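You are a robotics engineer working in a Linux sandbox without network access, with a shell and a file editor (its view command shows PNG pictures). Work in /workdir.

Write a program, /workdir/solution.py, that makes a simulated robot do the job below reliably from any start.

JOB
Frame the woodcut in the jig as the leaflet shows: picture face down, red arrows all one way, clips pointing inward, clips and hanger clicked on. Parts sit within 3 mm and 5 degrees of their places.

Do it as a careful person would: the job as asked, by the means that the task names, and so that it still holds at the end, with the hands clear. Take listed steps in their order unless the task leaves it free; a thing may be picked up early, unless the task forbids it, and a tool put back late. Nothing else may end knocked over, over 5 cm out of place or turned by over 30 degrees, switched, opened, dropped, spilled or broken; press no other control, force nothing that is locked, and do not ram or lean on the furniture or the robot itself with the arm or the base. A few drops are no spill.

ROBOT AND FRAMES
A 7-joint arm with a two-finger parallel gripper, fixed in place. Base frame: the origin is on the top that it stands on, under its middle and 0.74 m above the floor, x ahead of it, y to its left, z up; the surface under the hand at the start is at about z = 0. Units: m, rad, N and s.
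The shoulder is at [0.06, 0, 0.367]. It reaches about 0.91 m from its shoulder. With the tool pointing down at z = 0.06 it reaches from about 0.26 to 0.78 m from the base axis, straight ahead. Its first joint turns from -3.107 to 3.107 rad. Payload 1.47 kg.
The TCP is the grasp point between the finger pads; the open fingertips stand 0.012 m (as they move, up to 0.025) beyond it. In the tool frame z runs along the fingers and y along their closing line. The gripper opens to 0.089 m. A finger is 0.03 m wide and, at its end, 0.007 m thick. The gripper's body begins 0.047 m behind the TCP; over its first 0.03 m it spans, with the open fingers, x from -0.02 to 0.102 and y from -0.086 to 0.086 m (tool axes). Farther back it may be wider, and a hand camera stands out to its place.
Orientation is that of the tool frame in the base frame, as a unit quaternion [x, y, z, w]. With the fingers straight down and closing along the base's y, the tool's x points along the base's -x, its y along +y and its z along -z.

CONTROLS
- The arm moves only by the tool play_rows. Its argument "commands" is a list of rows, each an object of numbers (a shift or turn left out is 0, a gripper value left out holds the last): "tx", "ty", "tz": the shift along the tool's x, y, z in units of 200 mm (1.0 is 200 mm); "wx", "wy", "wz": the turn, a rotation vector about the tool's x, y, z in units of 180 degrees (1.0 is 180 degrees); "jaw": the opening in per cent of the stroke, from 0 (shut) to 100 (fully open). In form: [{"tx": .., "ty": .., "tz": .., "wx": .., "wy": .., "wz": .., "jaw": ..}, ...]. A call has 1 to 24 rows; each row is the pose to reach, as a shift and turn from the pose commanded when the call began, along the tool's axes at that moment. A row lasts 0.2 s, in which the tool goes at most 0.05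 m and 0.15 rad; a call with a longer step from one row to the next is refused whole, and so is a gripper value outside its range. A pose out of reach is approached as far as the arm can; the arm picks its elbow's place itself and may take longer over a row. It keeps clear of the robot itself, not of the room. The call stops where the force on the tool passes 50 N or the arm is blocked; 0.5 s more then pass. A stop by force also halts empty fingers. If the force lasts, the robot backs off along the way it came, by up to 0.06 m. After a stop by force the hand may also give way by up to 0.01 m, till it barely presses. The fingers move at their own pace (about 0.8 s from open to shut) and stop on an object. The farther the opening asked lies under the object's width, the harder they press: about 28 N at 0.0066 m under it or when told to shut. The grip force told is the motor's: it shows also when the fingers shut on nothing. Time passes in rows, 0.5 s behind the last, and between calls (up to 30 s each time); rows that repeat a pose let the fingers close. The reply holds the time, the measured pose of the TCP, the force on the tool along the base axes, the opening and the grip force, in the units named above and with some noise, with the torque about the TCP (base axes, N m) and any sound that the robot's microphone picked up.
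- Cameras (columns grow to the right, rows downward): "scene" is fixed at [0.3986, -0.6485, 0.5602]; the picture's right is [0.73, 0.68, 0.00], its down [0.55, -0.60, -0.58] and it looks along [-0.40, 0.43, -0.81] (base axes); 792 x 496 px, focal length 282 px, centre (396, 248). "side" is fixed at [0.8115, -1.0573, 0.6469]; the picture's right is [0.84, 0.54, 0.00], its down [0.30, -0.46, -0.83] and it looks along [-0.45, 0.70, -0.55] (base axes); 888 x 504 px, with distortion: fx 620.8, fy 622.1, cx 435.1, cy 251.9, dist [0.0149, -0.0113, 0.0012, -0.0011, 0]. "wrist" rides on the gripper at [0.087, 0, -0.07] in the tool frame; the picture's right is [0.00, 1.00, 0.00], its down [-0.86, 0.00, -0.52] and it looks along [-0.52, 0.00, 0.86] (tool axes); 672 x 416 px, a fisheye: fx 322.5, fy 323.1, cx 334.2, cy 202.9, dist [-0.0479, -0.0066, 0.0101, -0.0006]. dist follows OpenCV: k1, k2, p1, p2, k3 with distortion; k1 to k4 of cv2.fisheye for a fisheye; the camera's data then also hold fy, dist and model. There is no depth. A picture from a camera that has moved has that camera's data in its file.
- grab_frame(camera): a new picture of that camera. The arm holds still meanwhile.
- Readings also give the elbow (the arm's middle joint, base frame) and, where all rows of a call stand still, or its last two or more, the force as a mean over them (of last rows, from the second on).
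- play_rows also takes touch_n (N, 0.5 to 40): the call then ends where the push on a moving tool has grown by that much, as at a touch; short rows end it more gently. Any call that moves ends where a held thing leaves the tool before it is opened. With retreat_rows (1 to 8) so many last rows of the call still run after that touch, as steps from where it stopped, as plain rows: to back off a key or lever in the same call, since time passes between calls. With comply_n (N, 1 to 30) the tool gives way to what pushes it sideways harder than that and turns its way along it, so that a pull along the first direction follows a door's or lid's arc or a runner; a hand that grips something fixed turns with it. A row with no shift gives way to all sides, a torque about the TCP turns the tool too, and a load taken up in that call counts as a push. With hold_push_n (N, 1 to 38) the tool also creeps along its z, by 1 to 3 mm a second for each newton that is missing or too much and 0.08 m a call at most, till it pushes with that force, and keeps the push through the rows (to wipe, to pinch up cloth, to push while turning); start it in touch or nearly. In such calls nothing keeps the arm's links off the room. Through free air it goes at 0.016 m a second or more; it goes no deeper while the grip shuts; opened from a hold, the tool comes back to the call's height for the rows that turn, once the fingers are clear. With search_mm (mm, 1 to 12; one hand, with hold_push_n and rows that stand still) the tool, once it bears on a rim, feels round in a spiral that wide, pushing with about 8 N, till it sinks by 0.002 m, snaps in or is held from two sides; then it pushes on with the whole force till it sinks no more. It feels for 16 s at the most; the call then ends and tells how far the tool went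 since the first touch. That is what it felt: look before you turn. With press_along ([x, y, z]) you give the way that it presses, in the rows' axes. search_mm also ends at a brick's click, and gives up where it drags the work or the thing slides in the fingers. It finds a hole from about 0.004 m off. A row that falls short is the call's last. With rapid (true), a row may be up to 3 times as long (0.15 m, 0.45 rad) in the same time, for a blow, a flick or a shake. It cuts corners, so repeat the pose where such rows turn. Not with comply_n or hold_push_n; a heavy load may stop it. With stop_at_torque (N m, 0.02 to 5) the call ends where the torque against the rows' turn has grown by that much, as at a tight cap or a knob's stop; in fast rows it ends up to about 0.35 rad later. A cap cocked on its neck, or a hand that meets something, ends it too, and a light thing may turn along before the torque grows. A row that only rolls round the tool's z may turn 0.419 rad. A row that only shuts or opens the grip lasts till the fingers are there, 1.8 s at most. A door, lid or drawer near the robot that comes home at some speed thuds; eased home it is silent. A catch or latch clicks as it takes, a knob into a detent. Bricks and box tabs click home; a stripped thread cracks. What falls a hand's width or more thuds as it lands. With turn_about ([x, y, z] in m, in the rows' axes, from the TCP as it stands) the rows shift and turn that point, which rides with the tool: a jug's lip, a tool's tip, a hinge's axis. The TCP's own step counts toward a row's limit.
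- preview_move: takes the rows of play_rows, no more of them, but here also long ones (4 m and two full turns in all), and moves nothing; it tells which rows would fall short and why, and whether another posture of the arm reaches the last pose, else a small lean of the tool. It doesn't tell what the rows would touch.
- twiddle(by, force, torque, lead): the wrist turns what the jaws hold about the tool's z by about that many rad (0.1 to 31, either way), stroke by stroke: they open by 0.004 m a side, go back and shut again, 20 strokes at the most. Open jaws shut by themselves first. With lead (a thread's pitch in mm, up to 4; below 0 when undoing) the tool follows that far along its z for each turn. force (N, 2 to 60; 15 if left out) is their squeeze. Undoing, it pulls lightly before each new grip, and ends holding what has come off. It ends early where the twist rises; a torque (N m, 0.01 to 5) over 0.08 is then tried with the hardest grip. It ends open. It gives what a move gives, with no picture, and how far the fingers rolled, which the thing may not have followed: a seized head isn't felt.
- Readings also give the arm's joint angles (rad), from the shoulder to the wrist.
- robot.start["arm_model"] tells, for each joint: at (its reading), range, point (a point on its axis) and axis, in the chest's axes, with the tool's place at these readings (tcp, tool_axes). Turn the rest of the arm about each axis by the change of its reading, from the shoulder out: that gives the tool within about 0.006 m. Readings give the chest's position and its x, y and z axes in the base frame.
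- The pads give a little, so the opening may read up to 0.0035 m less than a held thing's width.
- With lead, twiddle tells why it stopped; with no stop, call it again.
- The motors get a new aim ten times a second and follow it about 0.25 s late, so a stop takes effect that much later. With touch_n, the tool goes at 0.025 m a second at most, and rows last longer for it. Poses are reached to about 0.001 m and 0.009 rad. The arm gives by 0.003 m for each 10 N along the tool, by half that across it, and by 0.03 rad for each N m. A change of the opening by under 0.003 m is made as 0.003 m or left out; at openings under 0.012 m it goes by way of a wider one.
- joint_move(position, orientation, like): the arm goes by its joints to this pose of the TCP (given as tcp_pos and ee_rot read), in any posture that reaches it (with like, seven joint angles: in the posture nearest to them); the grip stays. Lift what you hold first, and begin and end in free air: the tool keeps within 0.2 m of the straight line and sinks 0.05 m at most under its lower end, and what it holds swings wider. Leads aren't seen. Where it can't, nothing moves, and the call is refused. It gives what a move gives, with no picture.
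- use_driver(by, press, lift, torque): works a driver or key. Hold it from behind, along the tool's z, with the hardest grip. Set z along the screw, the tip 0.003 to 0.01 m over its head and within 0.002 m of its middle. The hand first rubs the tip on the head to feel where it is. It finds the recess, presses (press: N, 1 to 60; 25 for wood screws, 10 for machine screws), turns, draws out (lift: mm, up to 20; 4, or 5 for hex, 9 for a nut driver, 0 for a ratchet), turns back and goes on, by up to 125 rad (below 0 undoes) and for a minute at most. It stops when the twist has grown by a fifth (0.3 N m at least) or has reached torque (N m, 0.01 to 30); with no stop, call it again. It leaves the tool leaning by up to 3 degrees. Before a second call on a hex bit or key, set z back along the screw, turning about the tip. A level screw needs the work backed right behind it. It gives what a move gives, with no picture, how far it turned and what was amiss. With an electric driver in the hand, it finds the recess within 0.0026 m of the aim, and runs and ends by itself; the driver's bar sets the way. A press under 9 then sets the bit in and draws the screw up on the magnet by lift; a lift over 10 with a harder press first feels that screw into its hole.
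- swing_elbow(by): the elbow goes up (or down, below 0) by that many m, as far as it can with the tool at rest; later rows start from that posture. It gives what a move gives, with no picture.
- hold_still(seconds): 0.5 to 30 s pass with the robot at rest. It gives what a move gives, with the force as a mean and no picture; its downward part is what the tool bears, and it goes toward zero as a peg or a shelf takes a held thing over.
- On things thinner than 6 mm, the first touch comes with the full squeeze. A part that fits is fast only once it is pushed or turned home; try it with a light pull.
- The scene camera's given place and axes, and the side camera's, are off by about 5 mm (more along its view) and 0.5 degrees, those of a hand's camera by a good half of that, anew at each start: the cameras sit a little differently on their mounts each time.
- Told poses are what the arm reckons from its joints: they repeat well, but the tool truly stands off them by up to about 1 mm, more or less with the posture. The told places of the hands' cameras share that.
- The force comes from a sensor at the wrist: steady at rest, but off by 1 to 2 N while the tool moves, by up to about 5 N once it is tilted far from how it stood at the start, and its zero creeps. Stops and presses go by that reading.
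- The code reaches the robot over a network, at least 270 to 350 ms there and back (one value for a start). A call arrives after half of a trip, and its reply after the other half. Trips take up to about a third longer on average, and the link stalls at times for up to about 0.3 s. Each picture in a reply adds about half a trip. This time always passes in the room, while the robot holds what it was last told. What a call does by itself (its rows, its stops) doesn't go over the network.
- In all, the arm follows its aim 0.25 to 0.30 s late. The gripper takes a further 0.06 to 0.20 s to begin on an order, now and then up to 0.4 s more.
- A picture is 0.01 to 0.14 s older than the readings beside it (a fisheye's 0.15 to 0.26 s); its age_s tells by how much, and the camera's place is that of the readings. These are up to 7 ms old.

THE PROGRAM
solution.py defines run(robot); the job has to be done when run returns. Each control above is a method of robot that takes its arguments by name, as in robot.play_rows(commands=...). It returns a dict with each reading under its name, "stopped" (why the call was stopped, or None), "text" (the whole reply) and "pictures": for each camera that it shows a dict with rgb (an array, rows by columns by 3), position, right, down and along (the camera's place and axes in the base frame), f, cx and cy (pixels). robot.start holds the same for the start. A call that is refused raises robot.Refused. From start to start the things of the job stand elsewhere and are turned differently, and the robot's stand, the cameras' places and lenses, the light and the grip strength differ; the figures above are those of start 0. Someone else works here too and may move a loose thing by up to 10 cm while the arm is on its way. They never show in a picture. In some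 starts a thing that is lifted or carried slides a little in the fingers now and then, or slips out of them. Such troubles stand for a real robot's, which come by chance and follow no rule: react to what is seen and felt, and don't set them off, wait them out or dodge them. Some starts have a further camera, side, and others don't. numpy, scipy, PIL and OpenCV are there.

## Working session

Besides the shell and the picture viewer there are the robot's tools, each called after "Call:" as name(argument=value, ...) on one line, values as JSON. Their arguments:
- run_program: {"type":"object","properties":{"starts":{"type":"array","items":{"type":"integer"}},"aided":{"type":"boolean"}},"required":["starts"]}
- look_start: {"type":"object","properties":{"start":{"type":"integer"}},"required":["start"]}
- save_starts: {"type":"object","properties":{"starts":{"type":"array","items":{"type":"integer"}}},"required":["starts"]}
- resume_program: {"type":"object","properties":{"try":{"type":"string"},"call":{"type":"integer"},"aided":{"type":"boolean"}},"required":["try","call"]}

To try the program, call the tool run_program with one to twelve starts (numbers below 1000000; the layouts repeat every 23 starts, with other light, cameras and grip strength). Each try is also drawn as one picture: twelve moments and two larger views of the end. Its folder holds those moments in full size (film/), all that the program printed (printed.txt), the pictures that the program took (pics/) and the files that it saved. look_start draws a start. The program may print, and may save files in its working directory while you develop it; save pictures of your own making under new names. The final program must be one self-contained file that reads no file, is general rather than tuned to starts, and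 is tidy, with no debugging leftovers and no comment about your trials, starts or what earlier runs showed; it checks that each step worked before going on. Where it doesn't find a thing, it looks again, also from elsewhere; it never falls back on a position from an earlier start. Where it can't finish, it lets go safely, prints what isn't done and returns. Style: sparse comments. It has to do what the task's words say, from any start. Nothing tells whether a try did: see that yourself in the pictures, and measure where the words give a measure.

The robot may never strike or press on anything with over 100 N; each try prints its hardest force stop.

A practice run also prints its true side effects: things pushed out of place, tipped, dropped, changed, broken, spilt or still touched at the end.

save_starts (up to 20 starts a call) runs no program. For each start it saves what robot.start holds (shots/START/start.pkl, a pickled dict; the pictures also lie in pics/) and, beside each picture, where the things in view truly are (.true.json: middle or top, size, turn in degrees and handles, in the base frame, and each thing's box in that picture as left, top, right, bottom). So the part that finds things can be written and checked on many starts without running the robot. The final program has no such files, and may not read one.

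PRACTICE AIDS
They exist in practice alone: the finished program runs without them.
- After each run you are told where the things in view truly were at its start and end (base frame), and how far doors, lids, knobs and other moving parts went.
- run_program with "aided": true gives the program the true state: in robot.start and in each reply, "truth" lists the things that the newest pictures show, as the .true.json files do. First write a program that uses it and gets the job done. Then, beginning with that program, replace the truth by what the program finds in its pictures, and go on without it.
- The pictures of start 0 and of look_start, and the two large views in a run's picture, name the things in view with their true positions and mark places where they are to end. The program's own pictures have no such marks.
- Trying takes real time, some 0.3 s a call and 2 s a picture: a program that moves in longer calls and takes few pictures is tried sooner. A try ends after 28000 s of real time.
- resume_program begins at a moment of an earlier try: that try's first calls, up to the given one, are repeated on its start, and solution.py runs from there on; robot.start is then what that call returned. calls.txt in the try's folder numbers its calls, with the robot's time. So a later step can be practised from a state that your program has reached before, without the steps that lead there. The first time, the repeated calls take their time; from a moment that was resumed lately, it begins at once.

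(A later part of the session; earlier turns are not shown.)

```bash
cd /workdir; cat src/g_looking.py
```

```text
# Looking

COUNTS = {'mount': 1, 'backing': 1, 'card': 1, 'pane': 1, 'long rail': 2, 'short rail': 2, 'clip': 4, 'key': 4,
          'hanger': 1}


def tips(opening, tilt=0):
    """The hand's pose relative to the lowest point between its fingertips."""
    return hand(tilt) @ shift(-15 * np.sign(tilt), 0, -fingertip(opening))


class Looker(Mover):
    """Adds the hand's camera, which it calibrates on the jig."""

    def __init__(self, robot):
        super().__init__(robot)
        self.mount = inv(self.tcp) @ told_pose(robot.start['pictures']['wrist'])
        self.offset, self.trim, self.jig, self.rack = np.eye(4), np.eye(4), None, None
        self.last_seen = {}

    def look(self):
        self.rest()
        picture = self.robot.grab_frame(camera='wrist')['pictures']['wrist']
        view = View(picture, self.offset @ told_pose(picture) @ self.trim)
        view.tcp, view.reading = view.T @ inv(self.mount), self.tcp
        view.mask_hand(view.tcp, self.opening)
        return view

    def views_of_room(self):
        yield View(self.robot.start['pictures']['scene'])
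        yield self.look()
        self.move(lifted(self.aim, max(0, 370 - self.aim[2, 3] / MM)))
        for bearing in (0, -45, 45, -90, 90):
            self.travel(shift(yaw=bearing) @ shift(480, 0, 370, 45) @ hand())
            yield self.look()

    def find_and_calibrate(self):
        for view in self.views_of_room():
            self.jig = find_jig(view)
            if self.jig is not None and self.calibrate():
                return
        raise Trouble('the jig was not found')

    def note_jig(self, T):
        self.jig = T
        self.furniture = [T @ LEAFLET, *(T @ blocks_of(JIG))]

    def calibrate(self):
        """Fits the camera's place on the hand and the jig's pose to pictures from several sides."""
        def fit(reaches):
            spread = np.r_[[3 * MM] * 3, 0.006, 0.006, 0, 5 * MM, 5 * MM, 0, 0, 0, 0.02]
            x, match = fit_edges([(v, JIG, lambda x, v=v: inv(v.tcp @ screw(x[:6]) @ mount) @ jig @ screw(x[6:]), ())
                                  for v in views], spread, reaches)
            return screw(x[:6]) @ mount, jig @ screw(x[6:]), match

        jig, views = self.jig, []
        self.note_jig(jig)
        self.jaws(STROKE)
        for place in ((20, 0, 130, 0), (0, 20, 130, 90), (-20, 0, 130, 180), (0, 0, 70, 180)):
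            self.travel(jig @ shift(*place) @ hand())
            views.append(self.look())
        opening = self.opening
        # The told places of the camera and of the tool differ by a constant in the base frame.
        A = np.vstack([np.c_[v.reading[:3, :3], np.eye(3, 2)] for v in views])
        c = np.linalg.lstsq(A, np.concatenate([(v.T - v.reading)[:3, 3] for v in views]), rcond=None)[0]
        told, offset = pose(*c[:3]), pose(*-c[3:])
        told[:3, :3] = Rotation.from_matrix([v.reading[:3, :3].T @ v.T[:3, :3] for v in views]).mean().as_matrix()
        for view in views:
            view.tcp = offset @ view.T @ inv(told)
        ahead, behind = (locate(view, JIG, jig, 24, 4)[0] for view in views[:3:2])
        jig = ahead @ screw(unscrew(inv(ahead) @ behind) / 2)
        mount = pose(*(jig - ahead)[:3, 3] @ views[0].tcp[:3, :3]) @ told
        mount, jig, match = fit((10, 7, 5, 3, 2))
        if match < 0.5 or arrow_contrast(views[1], jig) < 0.2:
            return False
        self.move(jig @ shift(0, 0, 10, 180) @ tips(0), opening=0)
        self.jaws(0)
        if not self.move(lifted(self.aim, -18), 2, touch_n=3):
            return False
        jig[2, 3] = self.tcp[2, 3] - fingertip(0) * MM
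        self.move(lifted(self.aim, 60))
        mount, jig, _ = fit((3, 2))
        # Only the fingers show how the camera is turned about the tool's axis.
        bare = [View({**self.robot.start['pictures']['wrist'], 'rgb': v.rgb}) for v in views]
        x, _ = fit_edges([(v, FINGER, lambda x, k=k: inv(mount) @ pose(x[0], x[1] + k * x[2], x[3], x[4])
                           @ shift(0, k * opening / 2, fingertip(opening), 90 - 90 * k), ())
                          for v in bare for k in (1, -1)], [MM] * 4 + [0.01], (4, 3, 2, 1.5))
        mount, jig = pose(yaw=-x[4]) @ mount, jig @ pose(yaw=x[4])
        self.mount, jig, _ = fit((4, 3, 2, 1.5))
        self.offset, self.trim = offset, inv(told) @ self.mount
        self.note_jig(jig)
        return True

    def on_table(self, points):
        x, y, _ = np.moveaxis(apply(inv(self.jig), points) / MM, -1, 0)
        return (np.abs(x) < 590) & (y > -395) & (y < np.where(np.abs(x) < 215, 190, 300))

    def try_travel(self, T, q):
        try:
            self.travel(T, q)
        except Trouble:
            return False
        return True

    def viewpoints(self, height, focus=None):
        """Takes the camera to one place after another, each time where it sees most that is new."""
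        cells = grid(np.arange(-900, 900, 20), np.arange(-900, 900, 20), [0]) * MM
        reach = norm(cells - self.chain.points[0] * [1, 1, 0], axis=1)
        cells = cells[self.on_table(cells) & (reach < 0.88) & (np.abs(cells[:, :2] - [0, 0.045]) > [0.11, 0.145]).any(1)]
        worth = np.exp(-norm(cells - (self.jig if focus is None else focus)[:3, 3], axis=1) / (0.25 if focus is None else 0.06))
        spots = [p for p in grid(np.arange(-720, 721, 80), np.arange(-720, 721, 80), np.arange(0, 360, 45))
                 if 280 < norm(p[:2] - [60, 0]) < 690 and self.on_table([*p[:2] * MM, 0])]
        poses = np.array([shift(x, y, height, yaw) @ hand() for x, y, yaw in spots])
        poses = poses[self.hand_room(poses, self.opening) > 25]
        rays = np.array([apply(inv(T @ self.mount), cells) for T in poses])
        x, y, z = np.moveaxis(rays, -1, 0)
        shown = (np.abs(x) < 0.8 * z) & (y > -0.58 * z) & (y < 0.03 * z)
        for z in (0.075, 0.105):
            eyes = (poses @ self.mount)[:, None, :3, 3]
            shown &= (np.abs((cells + (eyes - cells) * z / eyes[..., 2:])[..., :2] - [0, 0.045]) > [0.16, 0.195]).any(2)
        unseen = np.ones(len(cells), bool)
        while (shown & unseen).sum(1).max() > 5:
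            best = np.argmax(shown @ (worth * unseen))
            q, strain = self.posture([poses[best]])
            if strain < 1 and self.try_travel(poses[best], q):
                unseen &= ~shown[best]
                yield self.look()
            shown[best] = False

    def screened(self, view, jig=True):
        """Rules out the leaflet, the robot's stand and, if asked, the jig."""
        for B in [self.jig @ LEAFLET, STAND[0]] + [self.jig @ block(-125, 125, -80, 80, -9, 0)] * jig:
            points = apply(B, grid(*[np.linspace(-1, 1, 9)] * 3))
            points = points[apply(inv(view.T), points)[:, 2] > 0.02]
            if len(points):
                cv2.fillConvexPoly(view.valid, view.outline(points), 0)
        return view

    def missing(self):
        return [kind for kind, n in COUNTS.items() if sum(thing.kind == kind for thing in self.things) < n]

    def note_things(self, views):
        """Adds the missing parts that the pictures show, where no other part is known to lie."""
        for kind in self.missing():
            found = [item for view in views for item in detect(view, kind, self.on_table)]
            if kind == 'pane' and self.rack is not None:
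                found += [locate(view, SHAPES[kind], self.rack @ shift(0, y), 6, 2)[::-1]
                          for view in views for y in (-90, 90) if apart(view.T, self.rack) < 0.4]
            for certainty, T in sorted(found, key=lambda item: -item[0]):
                thing, taken = Thing(kind, T), [b for other in self.things for b in other.blocks]
                column = np.array([T @ block(-4, 4, -4, 4, -30, 30), *thing.blocks[:3] @ np.diag([0.5, 0.5, 1, 1])])
                if certainty > 0.3 and kind in self.missing() and distances(column[None], np.array([COLUMN, *taken]), 1) > 0:
                    self.things.append(thing)
                    if kind in SLATS and T[2, 3] > RACK * MM / 2 and not any(other.fitted for other in self.things):
                        self.furniture += list(T @ SLATS[kind])
                        self.rack = T if kind == 'mount' else self.rack

    def survey(self):
        self.note_things([self.screened(view) for view in self.viewpoints(240)])

    def known_shapes(self, T, radius):
        near = [(JIG, self.jig)] + [(thing.shape, thing.T) for thing in self.things]
        return [(shape, U) for shape, U in near if apart(T, U) < radius + shape.radius]

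    def views_round(self, point, distance):
        """Pictures of a point from up to three sides."""
        poses = [pose(*point, yaw * DEG) @ hand(tilt) @ shift(-10, 0, -distance)
                 for tilt in (0, -20, -45, -60) for yaw in range(0, 360, 30)]
        poses = [(T, *self.posture([T])) for T, room in zip(poses, self.hand_room(poses, self.opening)) if room > 15]
        poses, views = [(T, q) for T, q, strain in poses if strain < 1], []
        while poses and len(views) < 3:
            gains = [min([apart(T @ self.mount, view.T) for view in views], default=0) - 0.1 * T[2, 2] for T, _ in poses]
            if self.try_travel(*poses.pop(np.argmax(gains))):
                views.append(self.screened(self.look(), jig=False))
        return views

    def examine(self, kind, focus):
        """Looks closely round a pose for a part, which may have tipped over or lie on something."""
        shape = SHAPES[kind]
        plan = self.relief(2 * MM)

        def level(points, size=1):
            i, j = np.moveaxis(np.int32(np.round(np.clip(points[..., :2], -1, 1) / (2 * MM))) + len(plan) // 2, -1, 0)
            return ndimage.maximum_filter(plan * (plan < 0.07), size)[i, j]

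        def resting(T, z):
            return pose(z=z - apply(T, shape.corners)[:, 2].min()) @ T

        centre = apply(focus, shape.middle)
        views = self.views_round([*centre[:2], level(centre)], 100 if shape.small else 150)
        if not views:
            return False
        for view in views:
            strike_out(view, self.known_shapes(focus, 0.25))
        rests, steps = [np.eye(4), *TIPPED.get(kind, [])], np.arange(-7, 8) * MM
        if shape.small:
            points = grid(np.arange(-45, 46), np.arange(-45, 46), [0]).reshape(91, 91, 3) * 2 * MM + centre
            points[..., 2] = level(points) + 7 * MM
            busy = sum(view.sample(view.project(points), cv2.GaussianBlur(view.edges.max(0) ** 2, (0, 0), 9)) ** 0.5
                       for view in views)
            peaks = np.argwhere(np.nan_to_num(busy) == ndimage.maximum_filter(np.nan_to_num(busy), 9))
            seeds = [pose(*points[i, j]) for i, j in sorted(peaks, key=lambda p: -busy[tuple(p)])[:5]]
            turns = range(0, 180 if kind == 'key' else 360, 15)
        else:
            seeds = [pose(*centre, heading(focus))]
            seeds += [T for view in views for _, T in suspects(view, kind, level(centre, 15), lambda p: True)[:2]]
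            turns, steps = [a + b for a in (0, 180) for b in range(-10, 11, 2)], np.arange(-18, 19, 1.2) * MM
        fits = []
        for seed in seeds:
            poses = [resting(turned(seed, a) @ rest @ pose(*-shape.middle), z) for a in turns for rest in rests
                     for z in {level(seed[:3, 3], size) for size in (1, 7 if shape.small else 35)}]
            others = self.known_shapes(seed, shape.radius + 0.02)
            for _, T in sweep(views, shape, poses, grid(steps, steps, [0]))[:5]:
                T, match = fit_pose(views, shape, T, FREE, (6, 4, 3, 2, 2, 1.5), others)
                fits.append((match * sweep(views, shape, [T], np.zeros((1, 3)), others)[0][0], T))
        certainty, T = max(fits, key=lambda fit: fit[0])
        if certainty < 0.08:
            return False
        thing = Thing(kind, T @ roll(180) @ shift(z=-17) if kind == 'key' and T[2, 2] < -0.5 else T)
        if thing.tilt < 4:
            thing.T = pose(*thing.T[:2, 3], max(0, thing.T[2, 3]), heading(thing.T))
        self.things.append(self.read_face(thing, views[0]))
        return True

    def read_face(self, thing, view):
        """Notes which face of the card is up, and turns a card's or backing's pose by its arrow."""
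        if thing.kind in ('card', 'backing'):
            share, side = red_print(view, thing.T)
            thing.face_up = thing.kind == 'card' and share > 0.1
            if side < 0 and not thing.face_up:
                thing.T = fit_pose([view], thing.shape, thing.T @ shift(yaw=180))[0]
        return thing

    def search(self, kind, focus):
        """Finds a missing part: first close round where it was last, then ever farther off."""
        self.move(lifted(self.aim, max(0, 100 - self.aim[2, 3] / MM) * (self.hand_room([lifted(self.aim, 40)], STROKE) > 2)[0]))
        self.jaws(STROKE)
        if focus is not None and self.examine(kind, focus):
            return
        tried = [] if focus is None else [focus]
        for height in (200, 150):
            for view in self.viewpoints(height, focus):
                self.note_things([self.screened(view)])
                if kind not in self.missing():
                    return
                for score, T in suspects(view, kind, 0, self.on_table):
                    if score > 0.4 and not self.known_shapes(T, 0) and all(apart(T, U) > 0.05 for U in tried):
                        tried.append(T)
                        if self.examine(kind, T):
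                            return
        if not self.examine(kind, self.jig):
            raise Trouble(f'a {kind} was not found')
```

```bash
cd /workdir; cat src/h_gripping.py src/i_job.py
```

```text
# Gripping

class Grip:
    """A way to take a part: the hand's pose in the part's frame, the part's width there and the opening.

    A grip that fits will do for the part's next step; any other only serves to fetch it. A flush
    grip is taken with the fingertips down on whatever the part lies on."""

    def __init__(self, place, tilt, width, opening, fits=False, flush=False):
        self.T, self.width, self.opening, self.fits, self.flush = place @ tips(width, tilt), width, opening, fits, flush


def grips_of(thing):
    """All grips for a part, best first."""
    if thing.tilt > 40:
        return grips_when_tipped(thing)
    kind, grips = thing.kind, []
    if thing.face_up and thing.racked:
        grips += [Grip(shift(yaw=end) @ shift(74, 0, 1.25) @ hand(tilt) @ shift(-8, 0, 8) @ inv(hand(tilt)),
                       tilt, 58, 70, True) for tilt in (-35, -45, -28) for end in (0, 180)]
    for tilt in (0, -15, -30, -45, 15, 25, -60):
        upright = tilt == 0
        if 'rail' in kind:
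            aside = 30 if kind == 'long rail' else 12
            grips += [Grip(shift(x, 0, 12, turn), tilt, 22, opening, upright)
                      for x in (0, aside, -aside) for opening in (40, 31) for turn in (0, 180)]
        elif kind == 'key':
            grips += [Grip(shift(0, 0, z, turn) @ shift(x), tilt, width, width + play, upright)
                      for x in ((0, 7, -7) if upright else (0,)) for z in ((12,) if upright else (5, 11.5))
                      for turn, width in ((0, 9.5), (180, 9.5), (90, 16.5), (270, 16.5)) for play in (16, 8)]
        elif kind == 'clip':
            grips += [Grip(shift(0, 0, 3.5, 22.5 + 45 * k) @ shift(x), tilt, 12.1, opening, upright)
                      for x in ((0, 8, -8) if upright else (0,)) for k in (3, 4, 0, 7, 2, 5, 1, 6)
                      for opening in (26, 20)]
        elif kind == 'hanger':
            grips += [Grip(shift(x, 0, 3.5 if upright else 1.5, turn), tilt, 10.1, opening, upright and x == 0)
                      for x in (0, 14, -14) for opening in (26, 18) for turn in (0, 180)]
            grips += [Grip(shift(0, 0, 1.5, turn) @ shift(x), tilt, 44, 54) for x in (0, 11, -11) for turn in (90, 270)]
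        elif thing.racked:
            grips += [Grip(shift(yaw=end) @ shift(x, 0, -2.5 if upright else -6, turn), tilt, 58, opening, not thing.face_up)
                      for x in ((62.5, 68) if upright else (65,)) for opening in (70, 65)
                      for turn in (0, 180) for end in (0, 180)]
    if kind in SHEETS:
        grips += [Grip(shift(yaw=end) @ shift(x, 0, 0, turn), 0, 58, 66, x > 50 and not thing.face_up, True)
                  for x in (59, 66, 40, 20, 0) for turn in (0, 180) for end in (0, 180)]
        grips += [Grip(shift(yaw=end) @ shift(60), tilt, 58, 66, False, True) for tilt in (-10, -25) for end in (0, 180)]
    if 'rail' in kind:
        grips += [Grip(shift(0, 0, 22.5, turn), -45, 4.9, 20) for turn in range(0, 360, 30)]
    if kind == 'backing':
        grips += [Grip(shift(0, 8.2, 3.5, turn), tilt, 35.8, 48) for tilt in (0, -30, -45, -60) for turn in (90, 270)]
    if kind == 'clip':
        grips += [Grip(shift(0, 0, z, turn) @ shift(x), 0, 12.5, 20) for z, x in ((3.5, 12), (3.5, -12), (8.8, 0))
                  for turn in range(0, 360, 15)]
    for grip in grips:
        grip.fits = grip.fits and thing.tilt < 4
    return sorted(grips, key=lambda grip: not grip.fits)


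def grips_when_tipped(thing):
    """First the grips in which leaning the hand far over stands the part up, then any others."""
    shape, up, (X, Y, Z) = thing.shape, thing.T[2, :3], np.eye(3)
    clamps = {'key': [(X, 16.5), (Y, 9.5), (Z, 17)], 'hanger': [(X, 44), (Y, 10.1), (Z, 9.5)],
              'clip': [(Z, 11)] + [(np.r_[d, 0], 12.5) for d in ([Y[:2]] if up[2] < -0.7 else disc(0, 0, 1, 24)[:12])]}
    clamps = sorted(clamps.get(thing.kind, [(Y, 22), (Z, 22)]), key=lambda clamp: abs(clamp[0] @ up))
    body = shape.corners[:48] if thing.kind == 'clip' else shape.corners
    righting, others = [], []
    for y, width in [(sign * axis, width) for axis, width in clamps[:3] for sign in (1, -1) if abs(axis @ up) < 0.6]:
        x = np.cross(y, up) / norm(np.cross(y, up))
        F = pose(*((body.min(0) + body.max(0)) / 2 if shape.small else [25 * MM, 0, 11 * MM]))
        F[:3, :3] = np.c_[x, y, np.cross(x, y)]
        low, high = (extreme(apply(inv(F), body), 0) / MM for extreme in (np.min, np.max))
        if thing.kind == 'key' and abs(x[2]) > 0.7:
            righting.append(Grip(F @ shift(high[0] - 27, 0, low[2] + 0.8), 12, width, width + 10))
        elif shape.small and (x[2] < -0.7 or up[2] < -0.7 and x[0] < 0.7):
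            inset = 3.5 if thing.kind == 'clip' and up[2] > -0.7 else 0
            righting.append(Grip(F @ shift(high[0] - 15 - inset, 0, low[2] + 1.5), 0, width, width + 10))
        others += [(abs(tilt), Grip(F @ shift(aside, 0, z), tilt, width, width + play))
                   for tilt in (0, -25, -45) for z in ((low[2] + 2, high[2] - 4) if shape.small else (2,))
                   for aside in (0, 9, -9) for play in (12, 6)]
    return righting + [grip for _, grip in sorted(others, key=lambda item: item[0])]


def approaches(T):
    """Ways down to a pose: from straight above, or along the fingers where something overhangs."""
    yield [lifted(T, z) for z in (50, 30, 12, 0)]
    if T[2, 2] > -0.95:
        yield [lifted(T @ shift(z=-back), 8) for back in (75, 50, 25, 0)] + [T]


def pivot_path(tilt):
    """The hand's way while a hanging card's lower end drags on the table and the card tips onto its face."""
    def clear(lean, slope):
        while 148 * np.sin(slope * DEG) + 70 * np.cos(lean * DEG) - 118 * np.sin(lean * DEG) < 28:
            lean -= 1
        return lean

    lean, path = next(t for t in range(85, 0, -1) if clear(t, 180 - t + tilt) == t), []
    for u, slope in zip(np.linspace(0, 1, 25), np.linspace(180 - lean + tilt, 5, 25)):
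        lean = clear(min(lean, 85 * (1 - u) ** 0.7), slope)
        path.append(shift(-148 * np.cos(slope * DEG) - 30 * u ** 0.7, 0, 148 * np.sin(slope * DEG))
                    @ hand(lean) @ shift(7, 0, 8 - fingertip(58)))


class Handler(Looker):
    """Picks parts up, turns them over and sets them down."""

    def way_to(self, thing, T, opening):
        """A free way for the hand to a pose at a part, with the posture to begin it in."""
        for way in approaches(T):
            if self.hand_room([lifted(U, 2.5) for U in way], opening, but=thing).min() > 2:
                q, _ = self.posture(way)
                if q is not None:
                    return way, q
        return None

    def choose_grip(self, thing, slot):
        """The best grip that can be had where the part lies, or None."""
        makeshift = None
        for grip in grips_of(thing):
            if makeshift and not grip.fits:
                break
            if self.way_to(thing, thing.T @ grip.T, grip.opening):
                grip.fits = grip.fits and (thing.face_up or self.can_fit(thing, slot, inv(grip.T)))
                if grip.fits:
                    return grip
                makeshift = makeshift or grip
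        return makeshift

    def can_fit(self, thing, slot, hold):
        T = self.seat(thing, slot, hold)
        way = [lifted(T, z) for z in (50, 30, 0)]
        return self.hand_room(way[:2], 70, but=thing).min() > 2 and self.posture(way)[0] is not None

    def seat(self, thing, slot, hold):
        """Where the hand lets go of a part. A sheet goes in far end first, the fingers staying above the rails."""
        if thing.kind not in SHEETS:
            return slot @ inv(hold)
        x, _, z = apply(inv(hold), grid([-15, 15], [0], [fingertip(58)]) * MM).T / MM
        end, rise = np.sign(x.sum()), 23.5 - (slot - self.jig)[2, 3] / MM - z
        angle = np.arcsin(rise / (end * x + 74)).max() / DEG
        return slot @ shift(-74 * end) @ pitch(-end * angle) @ shift(74 * end) @ inv(hold)

    def look_at(self, thing, way):
        """A close picture of a part, with the hand turned as at the end of a way."""
        T = way[-1].copy()
        T[:3, 3] = thing.T[:3, 3] - T[:3, :3] @ [0.01, 0, 0.068 + 0.5 * thing.shape.radius]
        q = self.posture([T])[0] if self.hand_room([T], self.opening) > 12 else None
        self.travel(*((way[0], self.posture(way)[0]) if q is None else (T, q)))
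        return self.look()

    def forget(self, thing, why):
        self.things.remove(thing)
        self.last_seen[thing.kind] = thing.T
        return Trouble(why)

    def sight(self, thing, view):
        """Updates a loose part from a close picture."""
        poses, reach, turn = [thing.T], 10, 15 if thing.shape.small else 5
        if thing.kind in SHEETS and thing.T[2, 3] < 15 * MM:
            poses, reach = [lifted(thing.T, z - thing.T[2, 3] / MM) for z in (RACK, 0)], 20
        if thing.kind == 'hanger':
            poses.append(thing.T @ shift(yaw=180))
        T, match = max((locate(view, thing.shape, T, reach, turn) for T in poses), key=lambda fit: fit[1])
        if match < 0.3:
            raise self.forget(thing, f'the {thing.kind} is no longer where it was')
        thing.T = T
        self.read_face(thing, view)

    def take(self, thing, slot):
        """Looks at a part, grips it and lifts it; returns the grip."""
        seen_as = None
        for _ in range(4):
            grip = self.choose_grip(thing, slot)
            if grip is None:
                raise self.forget(thing, f'the {thing.kind} is out of reach')
            way, q = self.way_to(thing, thing.T @ grip.T, grip.opening)
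            if thing.tilt > 4 or seen_as is not None and norm(unscrew(inv(seen_as) @ way[-1])[3:]) < 20 * DEG:
                break
            self.jaws(grip.opening + 8)
            self.sight(thing, self.look_at(thing, way))
            seen_as = way[-1]
        self.jaws(grip.opening)
        self.travel(way[0], q)
        self.go(way[1:2])
        growth = fingertip(grip.width) - fingertip(grip.opening)
        if self.follow(way[2:] + [lifted(way[-1], -(2.5 + growth) * grip.flush)], 4, touch_n=4):
            self.move(lifted(self.tcp, growth - 0.3))
        if self.height_over(way[-1]) < 2.5:
            self.jaws(0)
        if abs(self.opening - grip.width) > 2.5:
            self.jaws(grip.opening)
            self.go(way[-2::-1])
            raise self.forget(thing, f'the grip on the {thing.kind} failed')
        self.held, self.hold = thing, inv(lifted(way[-1], self.height_over(way[-1]))) @ thing.T
        self.go(way[-2::-1] if len(way) > 4 else way[-2:-1], 10)
        return grip

    def height_over(self, T):
        return (self.tcp - T)[2, 3] / MM

    def let_go(self, opening):
        self.held.T = self.tcp @ self.hold
        self.held = self.hold = None
        self.jaws(opening)

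    def free_spots(self, footprint, near):
        """Places on the bare table, well within reach, where a box has room round it; best first."""
        spots = np.array([shift(x, y, 0, yaw) for x, y, yaw in
                          grid(np.arange(-600, 650, 40), np.arange(-600, 650, 40), np.arange(0, 360, 30))
                          if 320 < norm([x - 60, y]) < 620])
        spots = spots[self.on_table(apply(footprint, CUBE) @ spots[:, :3, :3].swapaxes(1, 2) + spots[:, None, :3, 3]).all(1)]
        room = distances((spots @ footprint)[:, None], self.obstacles()[1:], 45)
        effort = norm((spots - near)[:, :2, 3], axis=1) + 0.1 * norm((spots - near)[:, :2, 1], axis=1) - 0.012 * room
        return spots[np.argsort(effort)][room[np.argsort(effort)] > 8]

    def as_upright_as_can_be(self):
        """How to set a tipped part down, relative to a spot on the table."""
        leans = [hand(), hand(-30), hand(-62)] + [hand() @ roll(a) for a in (55, -55) if 'rail' in self.held.kind]
        rise = np.array([(T @ self.hold)[2, 2] for T in leans])
        T = leans[np.argmax((np.abs(rise) if self.held.kind == 'key' else rise) - 0.05 * np.arange(len(leans)))]
        points = [apply(T @ self.hold, self.held.shape.corners), *(apply(T @ B, CUBE) for B in hand_blocks(self.opening + 10))]
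        return pose(*-apply(T @ self.hold, self.held.shape.middle)[:2], -np.vstack(points)[:, 2].min()) @ T @ self.hold

    def set_aside(self, grip, slot):
        """Puts the held part down where a better grip can be had."""
        thing, now, tipped = self.held, self.aim @ self.hold, self.held.tilt > 40
        if thing.face_up:
            spots = [self.rack @ shift(0, y, 0, yaw) for y in (0, -90, 90) for yaw in (0, 180)]
            spots = [T for T in spots if all(apart(T, other.T) > 0.06 for other in self.things if other is not thing)]
        else:
            rest = self.as_upright_as_can_be() if tipped else np.eye(4)
            corners = apply(rest, thing.shape.corners) / MM
            spots = self.free_spots(block(*np.c_[corners.min(0), corners.max(0)].ravel()), now @ inv(rest)) @ rest
        for T in spots[:300]:
            thing.T = T
            found = self.way_to(thing, T @ inv(self.hold), grip.opening)
            if found and (tipped or getattr(self.choose_grip(thing, slot), 'fits', False)):
                break
        else:
            raise Trouble(f'there is no room for the {thing.kind}')
        way = found[0]
        self.carry(way[-2:] if len(way) == 4 else way)
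        self.follow(way[-2:] + [lifted(way[-1], -6)], 3, touch_n=3)
        self.move(lifted(self.aim, max(0, fingertip(grip.opening) - fingertip(grip.width)) + 0.3))
        self.let_go(grip.opening)
        self.go(way[-2::-1] if not tipped else [way[-1] @ shift(z=-30), way[0] @ shift(z=-30)])
        thing.T = T
        if tipped:
            self.forget(thing, '')

    def turn_over(self, grip):
        """Lets the card's free end catch on the table, and lays the card down on its other side."""
        card, path = self.held, pivot_path(-np.arccos(-grip.T[2, 2]) / DEG)
        for site in self.free_spots(block(-195, 15, -45, 45, 0, 30), self.aim):
            way = [lifted(site @ path[0], 15), *site @ path[::4]]
            if self.hand_room(way[:6], 58).min() > 15 and self.posture(way)[1] < 1:
                break
        else:
            raise Trouble('there is no room to turn the card over')
        self.carry(way)
        self.go(site @ path)
        self.move(lifted(self.aim, -10), 2, touch_n=3)
        self.let_go(68)
        self.move(lifted(self.aim, 50))
        card.T, card.face_up = site @ shift(-104, 0, 0, 180), False


# The job

STEPS = [('long rail', shift(0, -41)), ('long rail', shift(0, 41, 0, 180)),
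         ('short rail', shift(86, 0, 0, 90)), ('short rail', shift(-86, 0, 0, -90)),
         *(('key', shift(i * (97 - POCKET), j * (52 - POCKET), 9.5, -45 * i * j)) for i in (1, -1) for j in (1, -1)),
         ('pane', shift(z=9.5)), ('mount', shift(z=12.3)), ('card', shift(z=14.7)), ('backing', shift(z=17.3)),
         ('clip', shift(0, -41, 22, 90)), ('clip', shift(0, 41, 22, -90)),
         ('clip', shift(86, 0, 22, 180)), ('clip', shift(-86, 0, 22)), ('hanger', shift(0, 8.2, 20.5))]


class Framer(Handler):
    """Puts the parts into the jig, one after the other."""

    def check_hold(self):
        """Measures how the part sits in the fingers, where it may have slid."""
        view, shape, hold = self.look(), self.held.shape, self.hold
        self.check_held()

        def fit(start):
            def place(x):
                return screw([x[0], x[1], x[2], 0, x[3], 0]) @ start
            x, match = fit_edges([(view, shape, lambda x: inv(self.mount) @ place(x), ())],
                                 (2 * MM, 0.5 * MM, 0.5 * MM, 1 * DEG), (3, 2, 2, 1.5))
            return place(x * [1, 0, 1, 1]), match

        self.hold, match = fit(hold)
        return match

    def feel_in(self, T):
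        """Feels round for the way in if the part has met a rim."""
        if self.height_over(T) < 4.5:
            return True
        self.follow([self.aim] * 3, hold_push_n=10, search_mm=3)
        return self.height_over(T) < 4.5

    def insert_rail(self, slot, nudge):
        def at(y, z):
            return slot @ shift(nudge[0], y + nudge[1], z) @ inv(self.hold)

        # A short rail comes down just outside the mitres and then closes them.
        outside = -3 if self.held.kind == 'short rail' else 0
        self.move(at(outside, (inv(slot) @ self.aim @ self.hold)[2, 3] / MM))
        self.follow([at(outside, 11), at(-0.4, 11), at(-0.4, -3)], 3, touch_n=6)
        if self.height_over(at(0, 0)) > 2:
            return False
        self.let_go(30)
        return True

    def insert_key(self, slot, nudge):
        T = slot @ shift(*nudge) @ inv(self.hold)
        self.move(lifted(T, 15))
        self.move(T, 2, touch_n=3)
        if not self.feel_in(T):
            return False
        self.let_go(self.opening + 8)
        self.move(lifted(self.aim, 25))
        self.press(slot @ shift(z=17), T, 20)
        return True

    def insert_sheet(self, slot, nudge):
        T = self.seat(self.held, slot @ shift(*nudge), self.hold)
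        self.move(lifted(T, self.height_over(T)))
        self.move(T, 2, touch_n=3)
        if self.height_over(T) > 2:
            return False
        self.let_go(66)
        return True

    def insert_snap(self, slot, nudge):
        T = slot @ shift(*nudge) @ inv(self.hold)
        self.heard = ''
        self.move(lifted(T, 11))
        self.move(lifted(T, -2), 2, touch_n=3)
        if not self.feel_in(T):
            return False
        self.move(lifted(self.aim, -15), 1.5, touch_n=32)
        self.move(lifted(self.aim, max(0, (self.tcp - self.aim)[2, 3] / MM)))
        self.let_go(self.opening + (9 if self.held.kind == 'clip' else 5))
        return True

    def press(self, top, like, force):
        """Presses on a point with shut fingers; returns how many mm too high it was met."""
        T = pose(*top[:3, 3], heading(like)) @ tips(0)
        self.move(lifted(T, 18), opening=0)
        self.jaws(0)
        self.move(lifted(T, -5), 2, touch_n=3)
        height = self.height_over(T)
        if force > 3:
            self.move(lifted(self.aim, -0.45 * force), 2, touch_n=force)
        self.move(lifted(T, 30))
        return height

    def insert(self, slot):
        """Tries to seat the held part and let go of it."""
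        kind = self.held.kind
        method = (self.insert_sheet if kind in SHEETS else self.insert_rail if 'rail' in kind
                  else self.insert_key if kind == 'key' else self.insert_snap)
        for nudge in ((0, 0), (0, 0.8), (0, -0.8), (1, 0), (-1, 0)):
            T = self.seat(self.held, slot, self.hold)
            way = [lifted(T, z) for z in range(12, 60, 3)]
            way = [way[np.argmax(self.hand_room(way, self.opening, self.hold) > 5)], T]
            if apart(self.aim, way[0]) > 10 * MM:
                self.carry(way)
            self.check_hold()
            if method(slot, nudge):
                self.move(lifted(self.aim, 40))
                return True
            self.move(lifted(self.aim, -self.height_over(way[0])))
        return False

    def is_fitted(self, thing, slot):
        """Checks a part's place: a sheet's by touch, any other's by sight."""
        thing.T = slot
        if thing.kind in SHEETS:
            end = np.sign(apply(inv(slot), self.aim[:3, 3])[0])
            height = self.press(slot @ shift(45 * end, 14, thing.shape.prisms[0][2] / MM), self.aim, 3)
            return abs(height) < 1.5
        self.jaws(40)
        view = self.look_at(thing, [self.aim])
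        others = [(JIG, self.jig)] + [(other.shape, other.T) for other in self.things if other.fitted]
        thing.T, match = locate(view, thing.shape, slot, 6, 10, others)
        return match > 0.3 and apart(thing.T, slot) < 2.5 * MM and abs(wrap(heading(thing.T) - heading(slot))) < 4.5 * DEG

    def fit(self, kind, slot):
        """One try at a step; returns whether the part is now in its place."""
        while self.missing():
            lost = self.missing()[0]
            self.search(lost, self.last_seen.get(lost))
        loose = [thing for thing in self.things if thing.kind == kind and not thing.fitted]
        thing = min(loose, key=lambda thing: not getattr(self.choose_grip(thing, slot), 'fits', False))
        grip = self.take(thing, slot)
        if grip.fits and thing.face_up:
            self.turn_over(grip)
        elif grip.fits and self.insert(slot):
            thing.fitted = self.is_fitted(thing, slot)
        else:
            self.set_aside(grip, slot)
        return thing.fitted

    def recover(self):
        if self.held is not None:
            self.held.T = self.tcp @ self.hold
            self.forget(self.held, '')
            self.held = self.hold = None

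    def work(self):
        self.find_and_calibrate()
        self.survey()
        for kind, slot in STEPS:
            self.step(kind, self.jig @ slot)
        self.move(lifted(self.aim, 100))

    def step(self, kind, slot):
        for _ in range(14):
            try:
                if self.fit(kind, slot):
                    return
            except Trouble as trouble:
                print(f'{trouble}; trying again')
                self.recover()
        raise Trouble(f'the {kind} could not be fitted')


def run(robot):
    try:
        Framer(robot).work()
    except Trouble as trouble:
        print(f'Not finished: {trouble}')
```

```bash
cd /workdir; cat dev/core.py dev/dbg.py dev/show.sh; cat solution.py; ls dev runs v | head -120
```

```text
import glob,os
for _f in sorted(glob.glob('/workdir/src/[a-z]_*.py')): exec(compile(open(_f).read(),_f,'exec'))
import pickle
np.set_printoptions(precision=2,suppress=True,linewidth=170)
def save(n,a): cv2.imwrite(n if '/' in n else '/workdir/v/'+n,np.ascontiguousarray(np.clip(a,0,255).astype(np.uint8)[...,::-1]) if a.ndim==3 else a)
def overlay(view, shape, T, size=(600,400), pad=14,others=()):
    _,uv,_=model_edges(view,shape,inv(view.T)@T,[(s,inv(view.T)@U) for s,U in others])
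    h, w = view.rgb.shape[:2]
    lo = np.clip(uv.min(0) - pad, 0, [w - 20, h - 20]).astype(int); hi = np.clip(uv.max(0) + pad, 20, [w, h]).astype(int)
    scale = min(size[0] / (hi[0] - lo[0]), size[1] / (hi[1] - lo[1]))
    a = cv2.resize(view.rgb[lo[1]:hi[1], lo[0]:hi[0]], None, fx=scale, fy=scale, interpolation=cv2.INTER_CUBIC).clip(0, 255).astype(np.uint8)
    for p in (uv - lo + 0.5) * scale - 0.5: cv2.circle(a, tuple(np.round(p * 16).astype(int).tolist()), 16, (0, 255, 0), -1, cv2.LINE_AA, 4)
    o = np.zeros((size[1], size[0], 3), np.uint8); a = a[:size[1], :size[0]]; o[:a.shape[0], :a.shape[1]] = a
    return o
def tile(L,n):
    L=list(L)
    while len(L)%n: L.append(L[0]*0)
    return np.vstack([np.hstack(L[k:k+n]) for k in range(0,len(L),n)])
def six(T):
    v=unscrew(T); return np.r_[v[:3]/MM,v[3:]/DEG]
def tcp_of(s):
    T=pose(*s['tcp_pos']); T[:3,:3]=Rotation.from_quat(s['ee_rot']).as_matrix(); return T
"""Development wrapper: logs to log.txt, checkpoints after each step."""
import sys,time,traceback,copy; sys.path.insert(0,'/workdir/dev')
import core
from core import *
from xp import true_things
class Spy:
    def __init__(s,r,n=0): s.r=r; s.n=n; s.start=r.start; s.Refused=r.Refused; s.truth=r.start.get('truth'); s.t=0
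    def __getattr__(s,name):
        def f(**k):
            s.n+=1; o=getattr(s.r,name)(**k); s.t=o.get('t',s.t)
            if name=='grab_frame': s.truth=o.get('truth')
            st=o.get('stopped')
            if o.get('heard'): log('    heard',o['heard'])
            if st and 'as much as was asked' not in st: log('    STOP',name,st[:150])
            return o
        return f
LOG=None; A=None; SHOTS=[]
def log(*a): print(f'[{A.robot.n} {A.robot.t:.0f}s]' if A else '',*a,file=LOG,flush=True)
def r1(v): return np.round(v,1).tolist()
def truth_near(kind,T,r=.03):
    L=[(apart(U,T),U,t) for t in A.robot.truth or [] for k,U in true_things([t]) if k==kind]
    if not L or min(l[0] for l in L)>r: return ''
    _,U,t=min(L,key=lambda l:l[0]); e=six(inv(T)@U)[[0,1,2,5]]
    if kind in('key','pane','mount'): e[3]=wrap(e[3],180)
    return f'true{r1(e)} tilt{t["tilt"]}'
_locate=core.locate
def spy_locate(view,shape,T,*a,**k):
    o=_locate(view,shape,T,*a,**k); spy_locate.last.append(o); return o
spy_locate.last=[]; core.locate=spy_locate
def shot(view,shape,T,tag):
    try:
        im=overlay(view,shape,T,(220,220)); cv2.putText(im,f'{A.robot.n} {tag}',(2,12),0,.4,(255,255,0)); SHOTS.append(im)
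    except Exception: pass
def keep(tag,s,kind,T):
    d={k:v for k,v in s.view.__dict__.items() if k!='edges'}; d['rgb']=d['rgb'].astype(np.uint8)
    pickle.dump(dict(view=d,kind=kind,T=T,mount=s.mount,jig=s.jig,truth=s.robot.truth,opening=s.opening),open(f'{tag}{s.robot.n}.pkl','wb'))
class Dbg(Framer):
    def look(s):
        s.view=super().look(); return s.view
    def calibrate(s):
        o=super().calibrate(); log('cal',o,r1(six(s.trim))); return o
    def note_things(s,V):
        n=len(s.things); super().note_things(V); log('noted',len(V),'views',[(t.kind,r1(six(inv(s.jig)@t.T)[[0,1,2,5]])) for t in s.things[n:]] if len(V)==1 else len(s.things),'missing',s.missing())
    def sight(s,th,v):
        T=th.T; spy_locate.last=[]
        keep('sight',s,th.kind,T)
        try: super().sight(th,v)
        finally:
            log('  sight',th.kind,[round(float(m),2) for _,m in spy_locate.last],'moved',r1(six(inv(T)@th.T)[[0,1,2,5]]),'UP'*int(th.face_up),truth_near(th.kind,th.T)); shot(v,th.shape,th.T,'sight')
    def take(s,th,slot):
        g=super().take(th,slot); log('  took',th.kind,'tilt',round(np.degrees(np.arccos(-g.T[2,2]))),'w',g.width,r1(s.opening),'fits',g.fits,'short',r1(six(inv(s.hold)@inv(g.T))[2]),'part tilt',round(th.tilt)); return g
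    def check_hold(s):
        H=s.hold; m=super().check_hold(); T=s.view.tcp@s.hold; keep('hold',s,s.held.kind,H)
        log('  hold',round(float(m),2),r1(six(s.hold@inv(H))[[0,2,4]]),'o',r1(s.opening),truth_near(s.held.kind,T)); shot(s.view,s.held.shape,T,'hold'); return m
    def height_over(s,T):
        h=super().height_over(T)
        if sys._getframe(1).f_code.co_name in('take','insert'): return h
        log('   height',r1(h),'F',s.state['contact_force']); return h
    def is_fitted(s,th,slot):
        spy_locate.last=[]; o=super().is_fitted(th,slot)
        log('  fitted',o,[round(float(m),2) for _,m in spy_locate.last],r1(six(inv(slot)@th.T)[[0,1,5]]),truth_near(th.kind,slot) if spy_locate.last else '')
        if spy_locate.last: shot(s.view,th.shape,th.T,'fitted')
        return o
    def carry(s,way):
        t=time.time(); n=s.robot.n; z=[]; s.fell_back=False; super().carry(way)
        if s.fell_back: log('  carry FELL BACK')
    def travel(s,*a): s.fell_back=True; return super().travel(*a)
    def views_round(s,*a):
        s.vs=super().views_round(*a); return s.vs
    def examine(s,kind,focus):
        t=time.time(); things=copy.copy(s.things); o=super().examine(kind,focus); th=s.things[-1]
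        pickle.dump(dict(kind=kind,focus=focus,jig=s.jig,furniture=s.furniture,things=[(t.kind,t.T,t.fitted) for t in things],truth=s.robot.truth,views=[{k:(x.astype(np.uint8) if k=='rgb' else x) for k,x in v.__dict__.items() if k!='edges'} for v in s.vs]),open(f'exam{s.robot.n}.pkl','wb'))
        log('  EXAMINE',kind,o,round(time.time()-t),'s',*((r1(six(inv(s.jig)@th.T)[:3]),'tilt',round(th.tilt),'off',round(apart(th.T,focus)/MM),truth_near(kind,th.T)) if o else ()))
        if o:
            for v in s.vs: shot(v,th.shape,th.T,'exam')
        return o
    def set_aside(s,*a): super().set_aside(*a); log('  set aside')
    def turn_over(s,*a): super().turn_over(*a); log('  turned')
    def recover(s,*a): log('  TROUBLE',sys.exc_info()[1]); return super().recover(*a)
    def step(s,kind,slot):
        s.k=getattr(s,'k',0)+1
        if s.k<s.skip: return
        d={k:v for k,v in s.__dict__.items() if k not in('robot','view','state','vs')}; d['n']=s.robot.n; pickle.dump(d,open(f'ck{s.k}.pkl','wb'))
        log('STEP',s.k,kind); super().step(kind,slot)
    def find_and_calibrate(s):
        if not s.skip: super().find_and_calibrate()
    def survey(s):
        if not s.skip: super().survey()
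def go(robot,resume=None):
    global LOG,A
    LOG=open('log.txt','w'); SHOTS.clear()
    if resume:
        d=pickle.load(open(resume,'rb')); A=Dbg.__new__(Dbg); A.__dict__.update(d); A.robot=Spy(robot,d['n']); A.state=robot.start; A.skip=d['k']; A.k=0
    else: A=Dbg(Spy(robot)); A.skip=0
    t=time.time(); A.k=0; core.print=lambda *a:None
    try: A.work()
    except Exception: log(traceback.format_exc()); print(traceback.format_exc()[-100:])
    print('end',A.k,A.robot.n,A.robot.t,round(time.time()-t))
    for k in range(0,len(SHOTS),35): save(f'./fits{k//35}.png',tile(SHOTS[k:k+35],7))
#!/bin/bash
# show.sh RUN [from-step]: condensed log
for d in /workdir/runs/$1*; do echo "=== $(basename $d)"; grep -E "TROUBLE|STOP|fitted False|missing \['|Error|Trouble|cal False|heard (?!snap)" $d/log.txt | cut -c1-${2:-140} | uniq -f2 | head -${3:-12}; done
import sys; sys.path.insert(0,'/workdir/dev')
import dbg
def run(robot): dbg.go(robot)
dev:
__pycache__
c1.py
c2.py
ck_backing.pkl
ck_card.pkl
ck_clips.pkl
ck_flipped.pkl
ck_keys.pkl
ck_mount.pkl
ck_pane.pkl
ck_r1.pkl
ck_r2.pkl
ck_r4.pkl
core.py
d1.py
d2.py
d3.py
d4.py
dbg.py
det1.pkl
det10.pkl
det13.pkl
det17.pkl
det18.pkl
det3.pkl
det5.pkl
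det8.pkl
exp_common.py
f1.py
f2.py
f3.py
geo.py
jigs.pkl
m1.py
m2.py
m3.py
m4.py
m5.py
m6.py
m7.py
m8.py
pics.py
sheet.py
show.sh
sides.py
t1.py
t2.py
vis.py
x003.npy
x004.npy
xp.py

runs:
003_start0
004_start0
005_start0
006_start0
007_start0
008_start0
009_start0
010_start0
011_start0
012_start0
013_start0
014_start0
015_start0
016_start1
016_start2
017_start1
017_start10
017_start13
017_start17
017_start18
017_start3
017_start5
017_start8
018_start0
019_start0
019_start1
019_start2
019_start3

v:
a.png
b.png
c.png
side0.png
side1.png
side2.png
side3.png
side4.png
side5.png
```

Call:
run_program(starts=[0,4], aided=true)

```text
start 0: the program ran to its end; ended at 1703 s after 790 calls; force stops 1, the hardest at 50 N; side effects: none; picture: runs/020_start0/film.png
truly, at the start (base frame, m): long frame rail middle [0.459, -0.29, 0.015], turned 107.0 degrees; long frame rail middle [0.468, -0.629, 0.015], turned -115.0 degrees; short frame rail middle [0.561, -0.071, 0.015], turned -64.0 degrees; short frame rail middle [0.395, 0.033, 0.015], turned 93.0 degrees; dovetail key middle [0.297, -0.044, 0.009], turned -119.0 degrees; dovetail key middle [0.179, -0.282, 0.009], turned 110.0 degrees; dovetail key middle [0.61, -0.269, 0.009], turned 162.0 degrees; dovetail key middle [0.369, -0.121, 0.009], turned 93.0 degrees; acrylic pane middle [0.345, -0.649, 0.014], turned 87.0 degrees; window mount middle [0.255, -0.645, 0.013], turned 87.0 degrees; woodcut card middle [0.165, -0.641, 0.013], turned 87.0 degrees; backing board middle [0.231, -0.147, 0.017], turned 98.0 degrees; frame clip middle [0.392, -0.057, 0.006], turned -169.0 degrees; frame clip middle [0.565, -0.196, 0.006], turned -88.0 degrees; frame clip middle [0.201, -0.456,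 0.006], turned -141.0 degrees; frame clip middle [0.367, -0.202, 0.006], turned 107.0 degrees
truly, at the end (base frame, m): long frame rail middle [0.338, -0.381, 0.024], turned 90.0 degrees; long frame rail middle [0.262, -0.38, 0.024], turned -90.0 degrees; short frame rail middle [0.3, -0.463, 0.024], turned 0.0 degrees; short frame rail middle [0.3, -0.297, 0.024], turned 180.0 degrees; dovetail key middle [0.261, -0.296, 0.028], turned 45.0 degrees; dovetail key middle [0.339, -0.297, 0.028], turned -47.0 degrees; dovetail key middle [0.339, -0.464, 0.028], turned 42.0 degrees; dovetail key middle [0.261, -0.464, 0.028], turned 135.0 degrees; acrylic pane middle [0.299, -0.38, 0.02], turned -90.0 degrees; window mount middle [0.3, -0.38, 0.023], turned -90.0 degrees; woodcut card middle [0.301, -0.38, 0.025], turned -90.0 degrees; backing board middle [0.301, -0.381, 0.031], turned 90.0 degrees; frame clip middle [0.3, -0.301, 0.037], turned -180.0 degrees; frame clip middle [0.334, -0.381, 0.037], turned 90.0 degrees; frame clip middle [0.266, -0.38, 0.037], turned -90.0 degrees; frame clip middle [0.3, -0.459, 0.037], turned 0.0 degrees
end 17 790 1702.9 912

start 4: the program ran to its end; ended at 1178 s after 642 calls; force stops 0; side effects: none; picture: runs/020_start4/film.png
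truly, at the start (base frame, m): long frame rail middle [0.303, -0.478, 0.015], turned 97.0 degrees; long frame rail middle [0.444, -0.636, 0.015], turned -115.0 degrees; short frame rail middle [0.295, -0.307, 0.015], turned 168.0 degrees; short frame rail middle [0.28, -0.183, 0.015], turned 148.0 degrees; dovetail key middle [0.367, -0.592, 0.009], turned -94.0 degrees; dovetail key middle [0.373, -0.138, 0.009], turned -162.0 degrees; dovetail key middle [0.202, -0.195, 0.009], turned 158.0 degrees; dovetail key middle [0.095, -0.405, 0.009], turned -99.0 degrees; acrylic pane middle [0.254, -0.766, 0.014], turned 89.0 degrees; window mount middle [0.164, -0.765, 0.013], turned 89.0 degrees; woodcut card middle [0.074, -0.764, 0.013], turned 89.0 degrees; backing board middle [0.105, -0.183, 0.017], turned 83.0 degrees; frame clip middle [0.404, -0.414, 0.006], turned 67.0 degrees; frame clip middle [0.093, -0.53, 0.006], turned 115.0 degrees; frame clip middle [0.055, -0.385, 0.006], turned -102.0 degrees; frame clip middle [0.273, -0.053, 0.006], turned -14.0 degrees
truly, at the end (base frame, m): long frame rail middle [0.238, -0.48, 0.024], turned 90.0 degrees; long frame rail middle [0.162, -0.48, 0.024], turned -90.0 degrees; short frame rail middle [0.2, -0.563, 0.024], turned 0.0 degrees; short frame rail middle [0.2, -0.397, 0.024], turned 180.0 degrees; dovetail key middle [0.239, -0.396, 0.028], turned -47.0 degrees; dovetail key middle [0.161, -0.564, 0.028], turned 132.0 degrees; dovetail key middle [0.239, -0.563, 0.028], turned -135.0 degrees; dovetail key middle [0.162, -0.396, 0.028], turned -138.0 degrees; acrylic pane middle [0.2, -0.481, 0.02], turned -90.0 degrees; window mount middle [0.199, -0.48, 0.023], turned -90.0 degrees; woodcut card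 middle [0.199, -0.479, 0.025], turned -90.0 degrees; backing board middle [0.201, -0.48, 0.031], turned 90.0 degrees; frame clip middle [0.234, -0.48, 0.037], turned 90.0 degrees; frame clip middle [0.2, -0.401, 0.037], turned 180.0 degrees; frame clip middle [0.166, -0.48, 0.037], turned -90.0 degrees; frame clip middle [0.2, -0.559, 0.037], turned -1.0 degrees
end 17 642 1178.3 582
```

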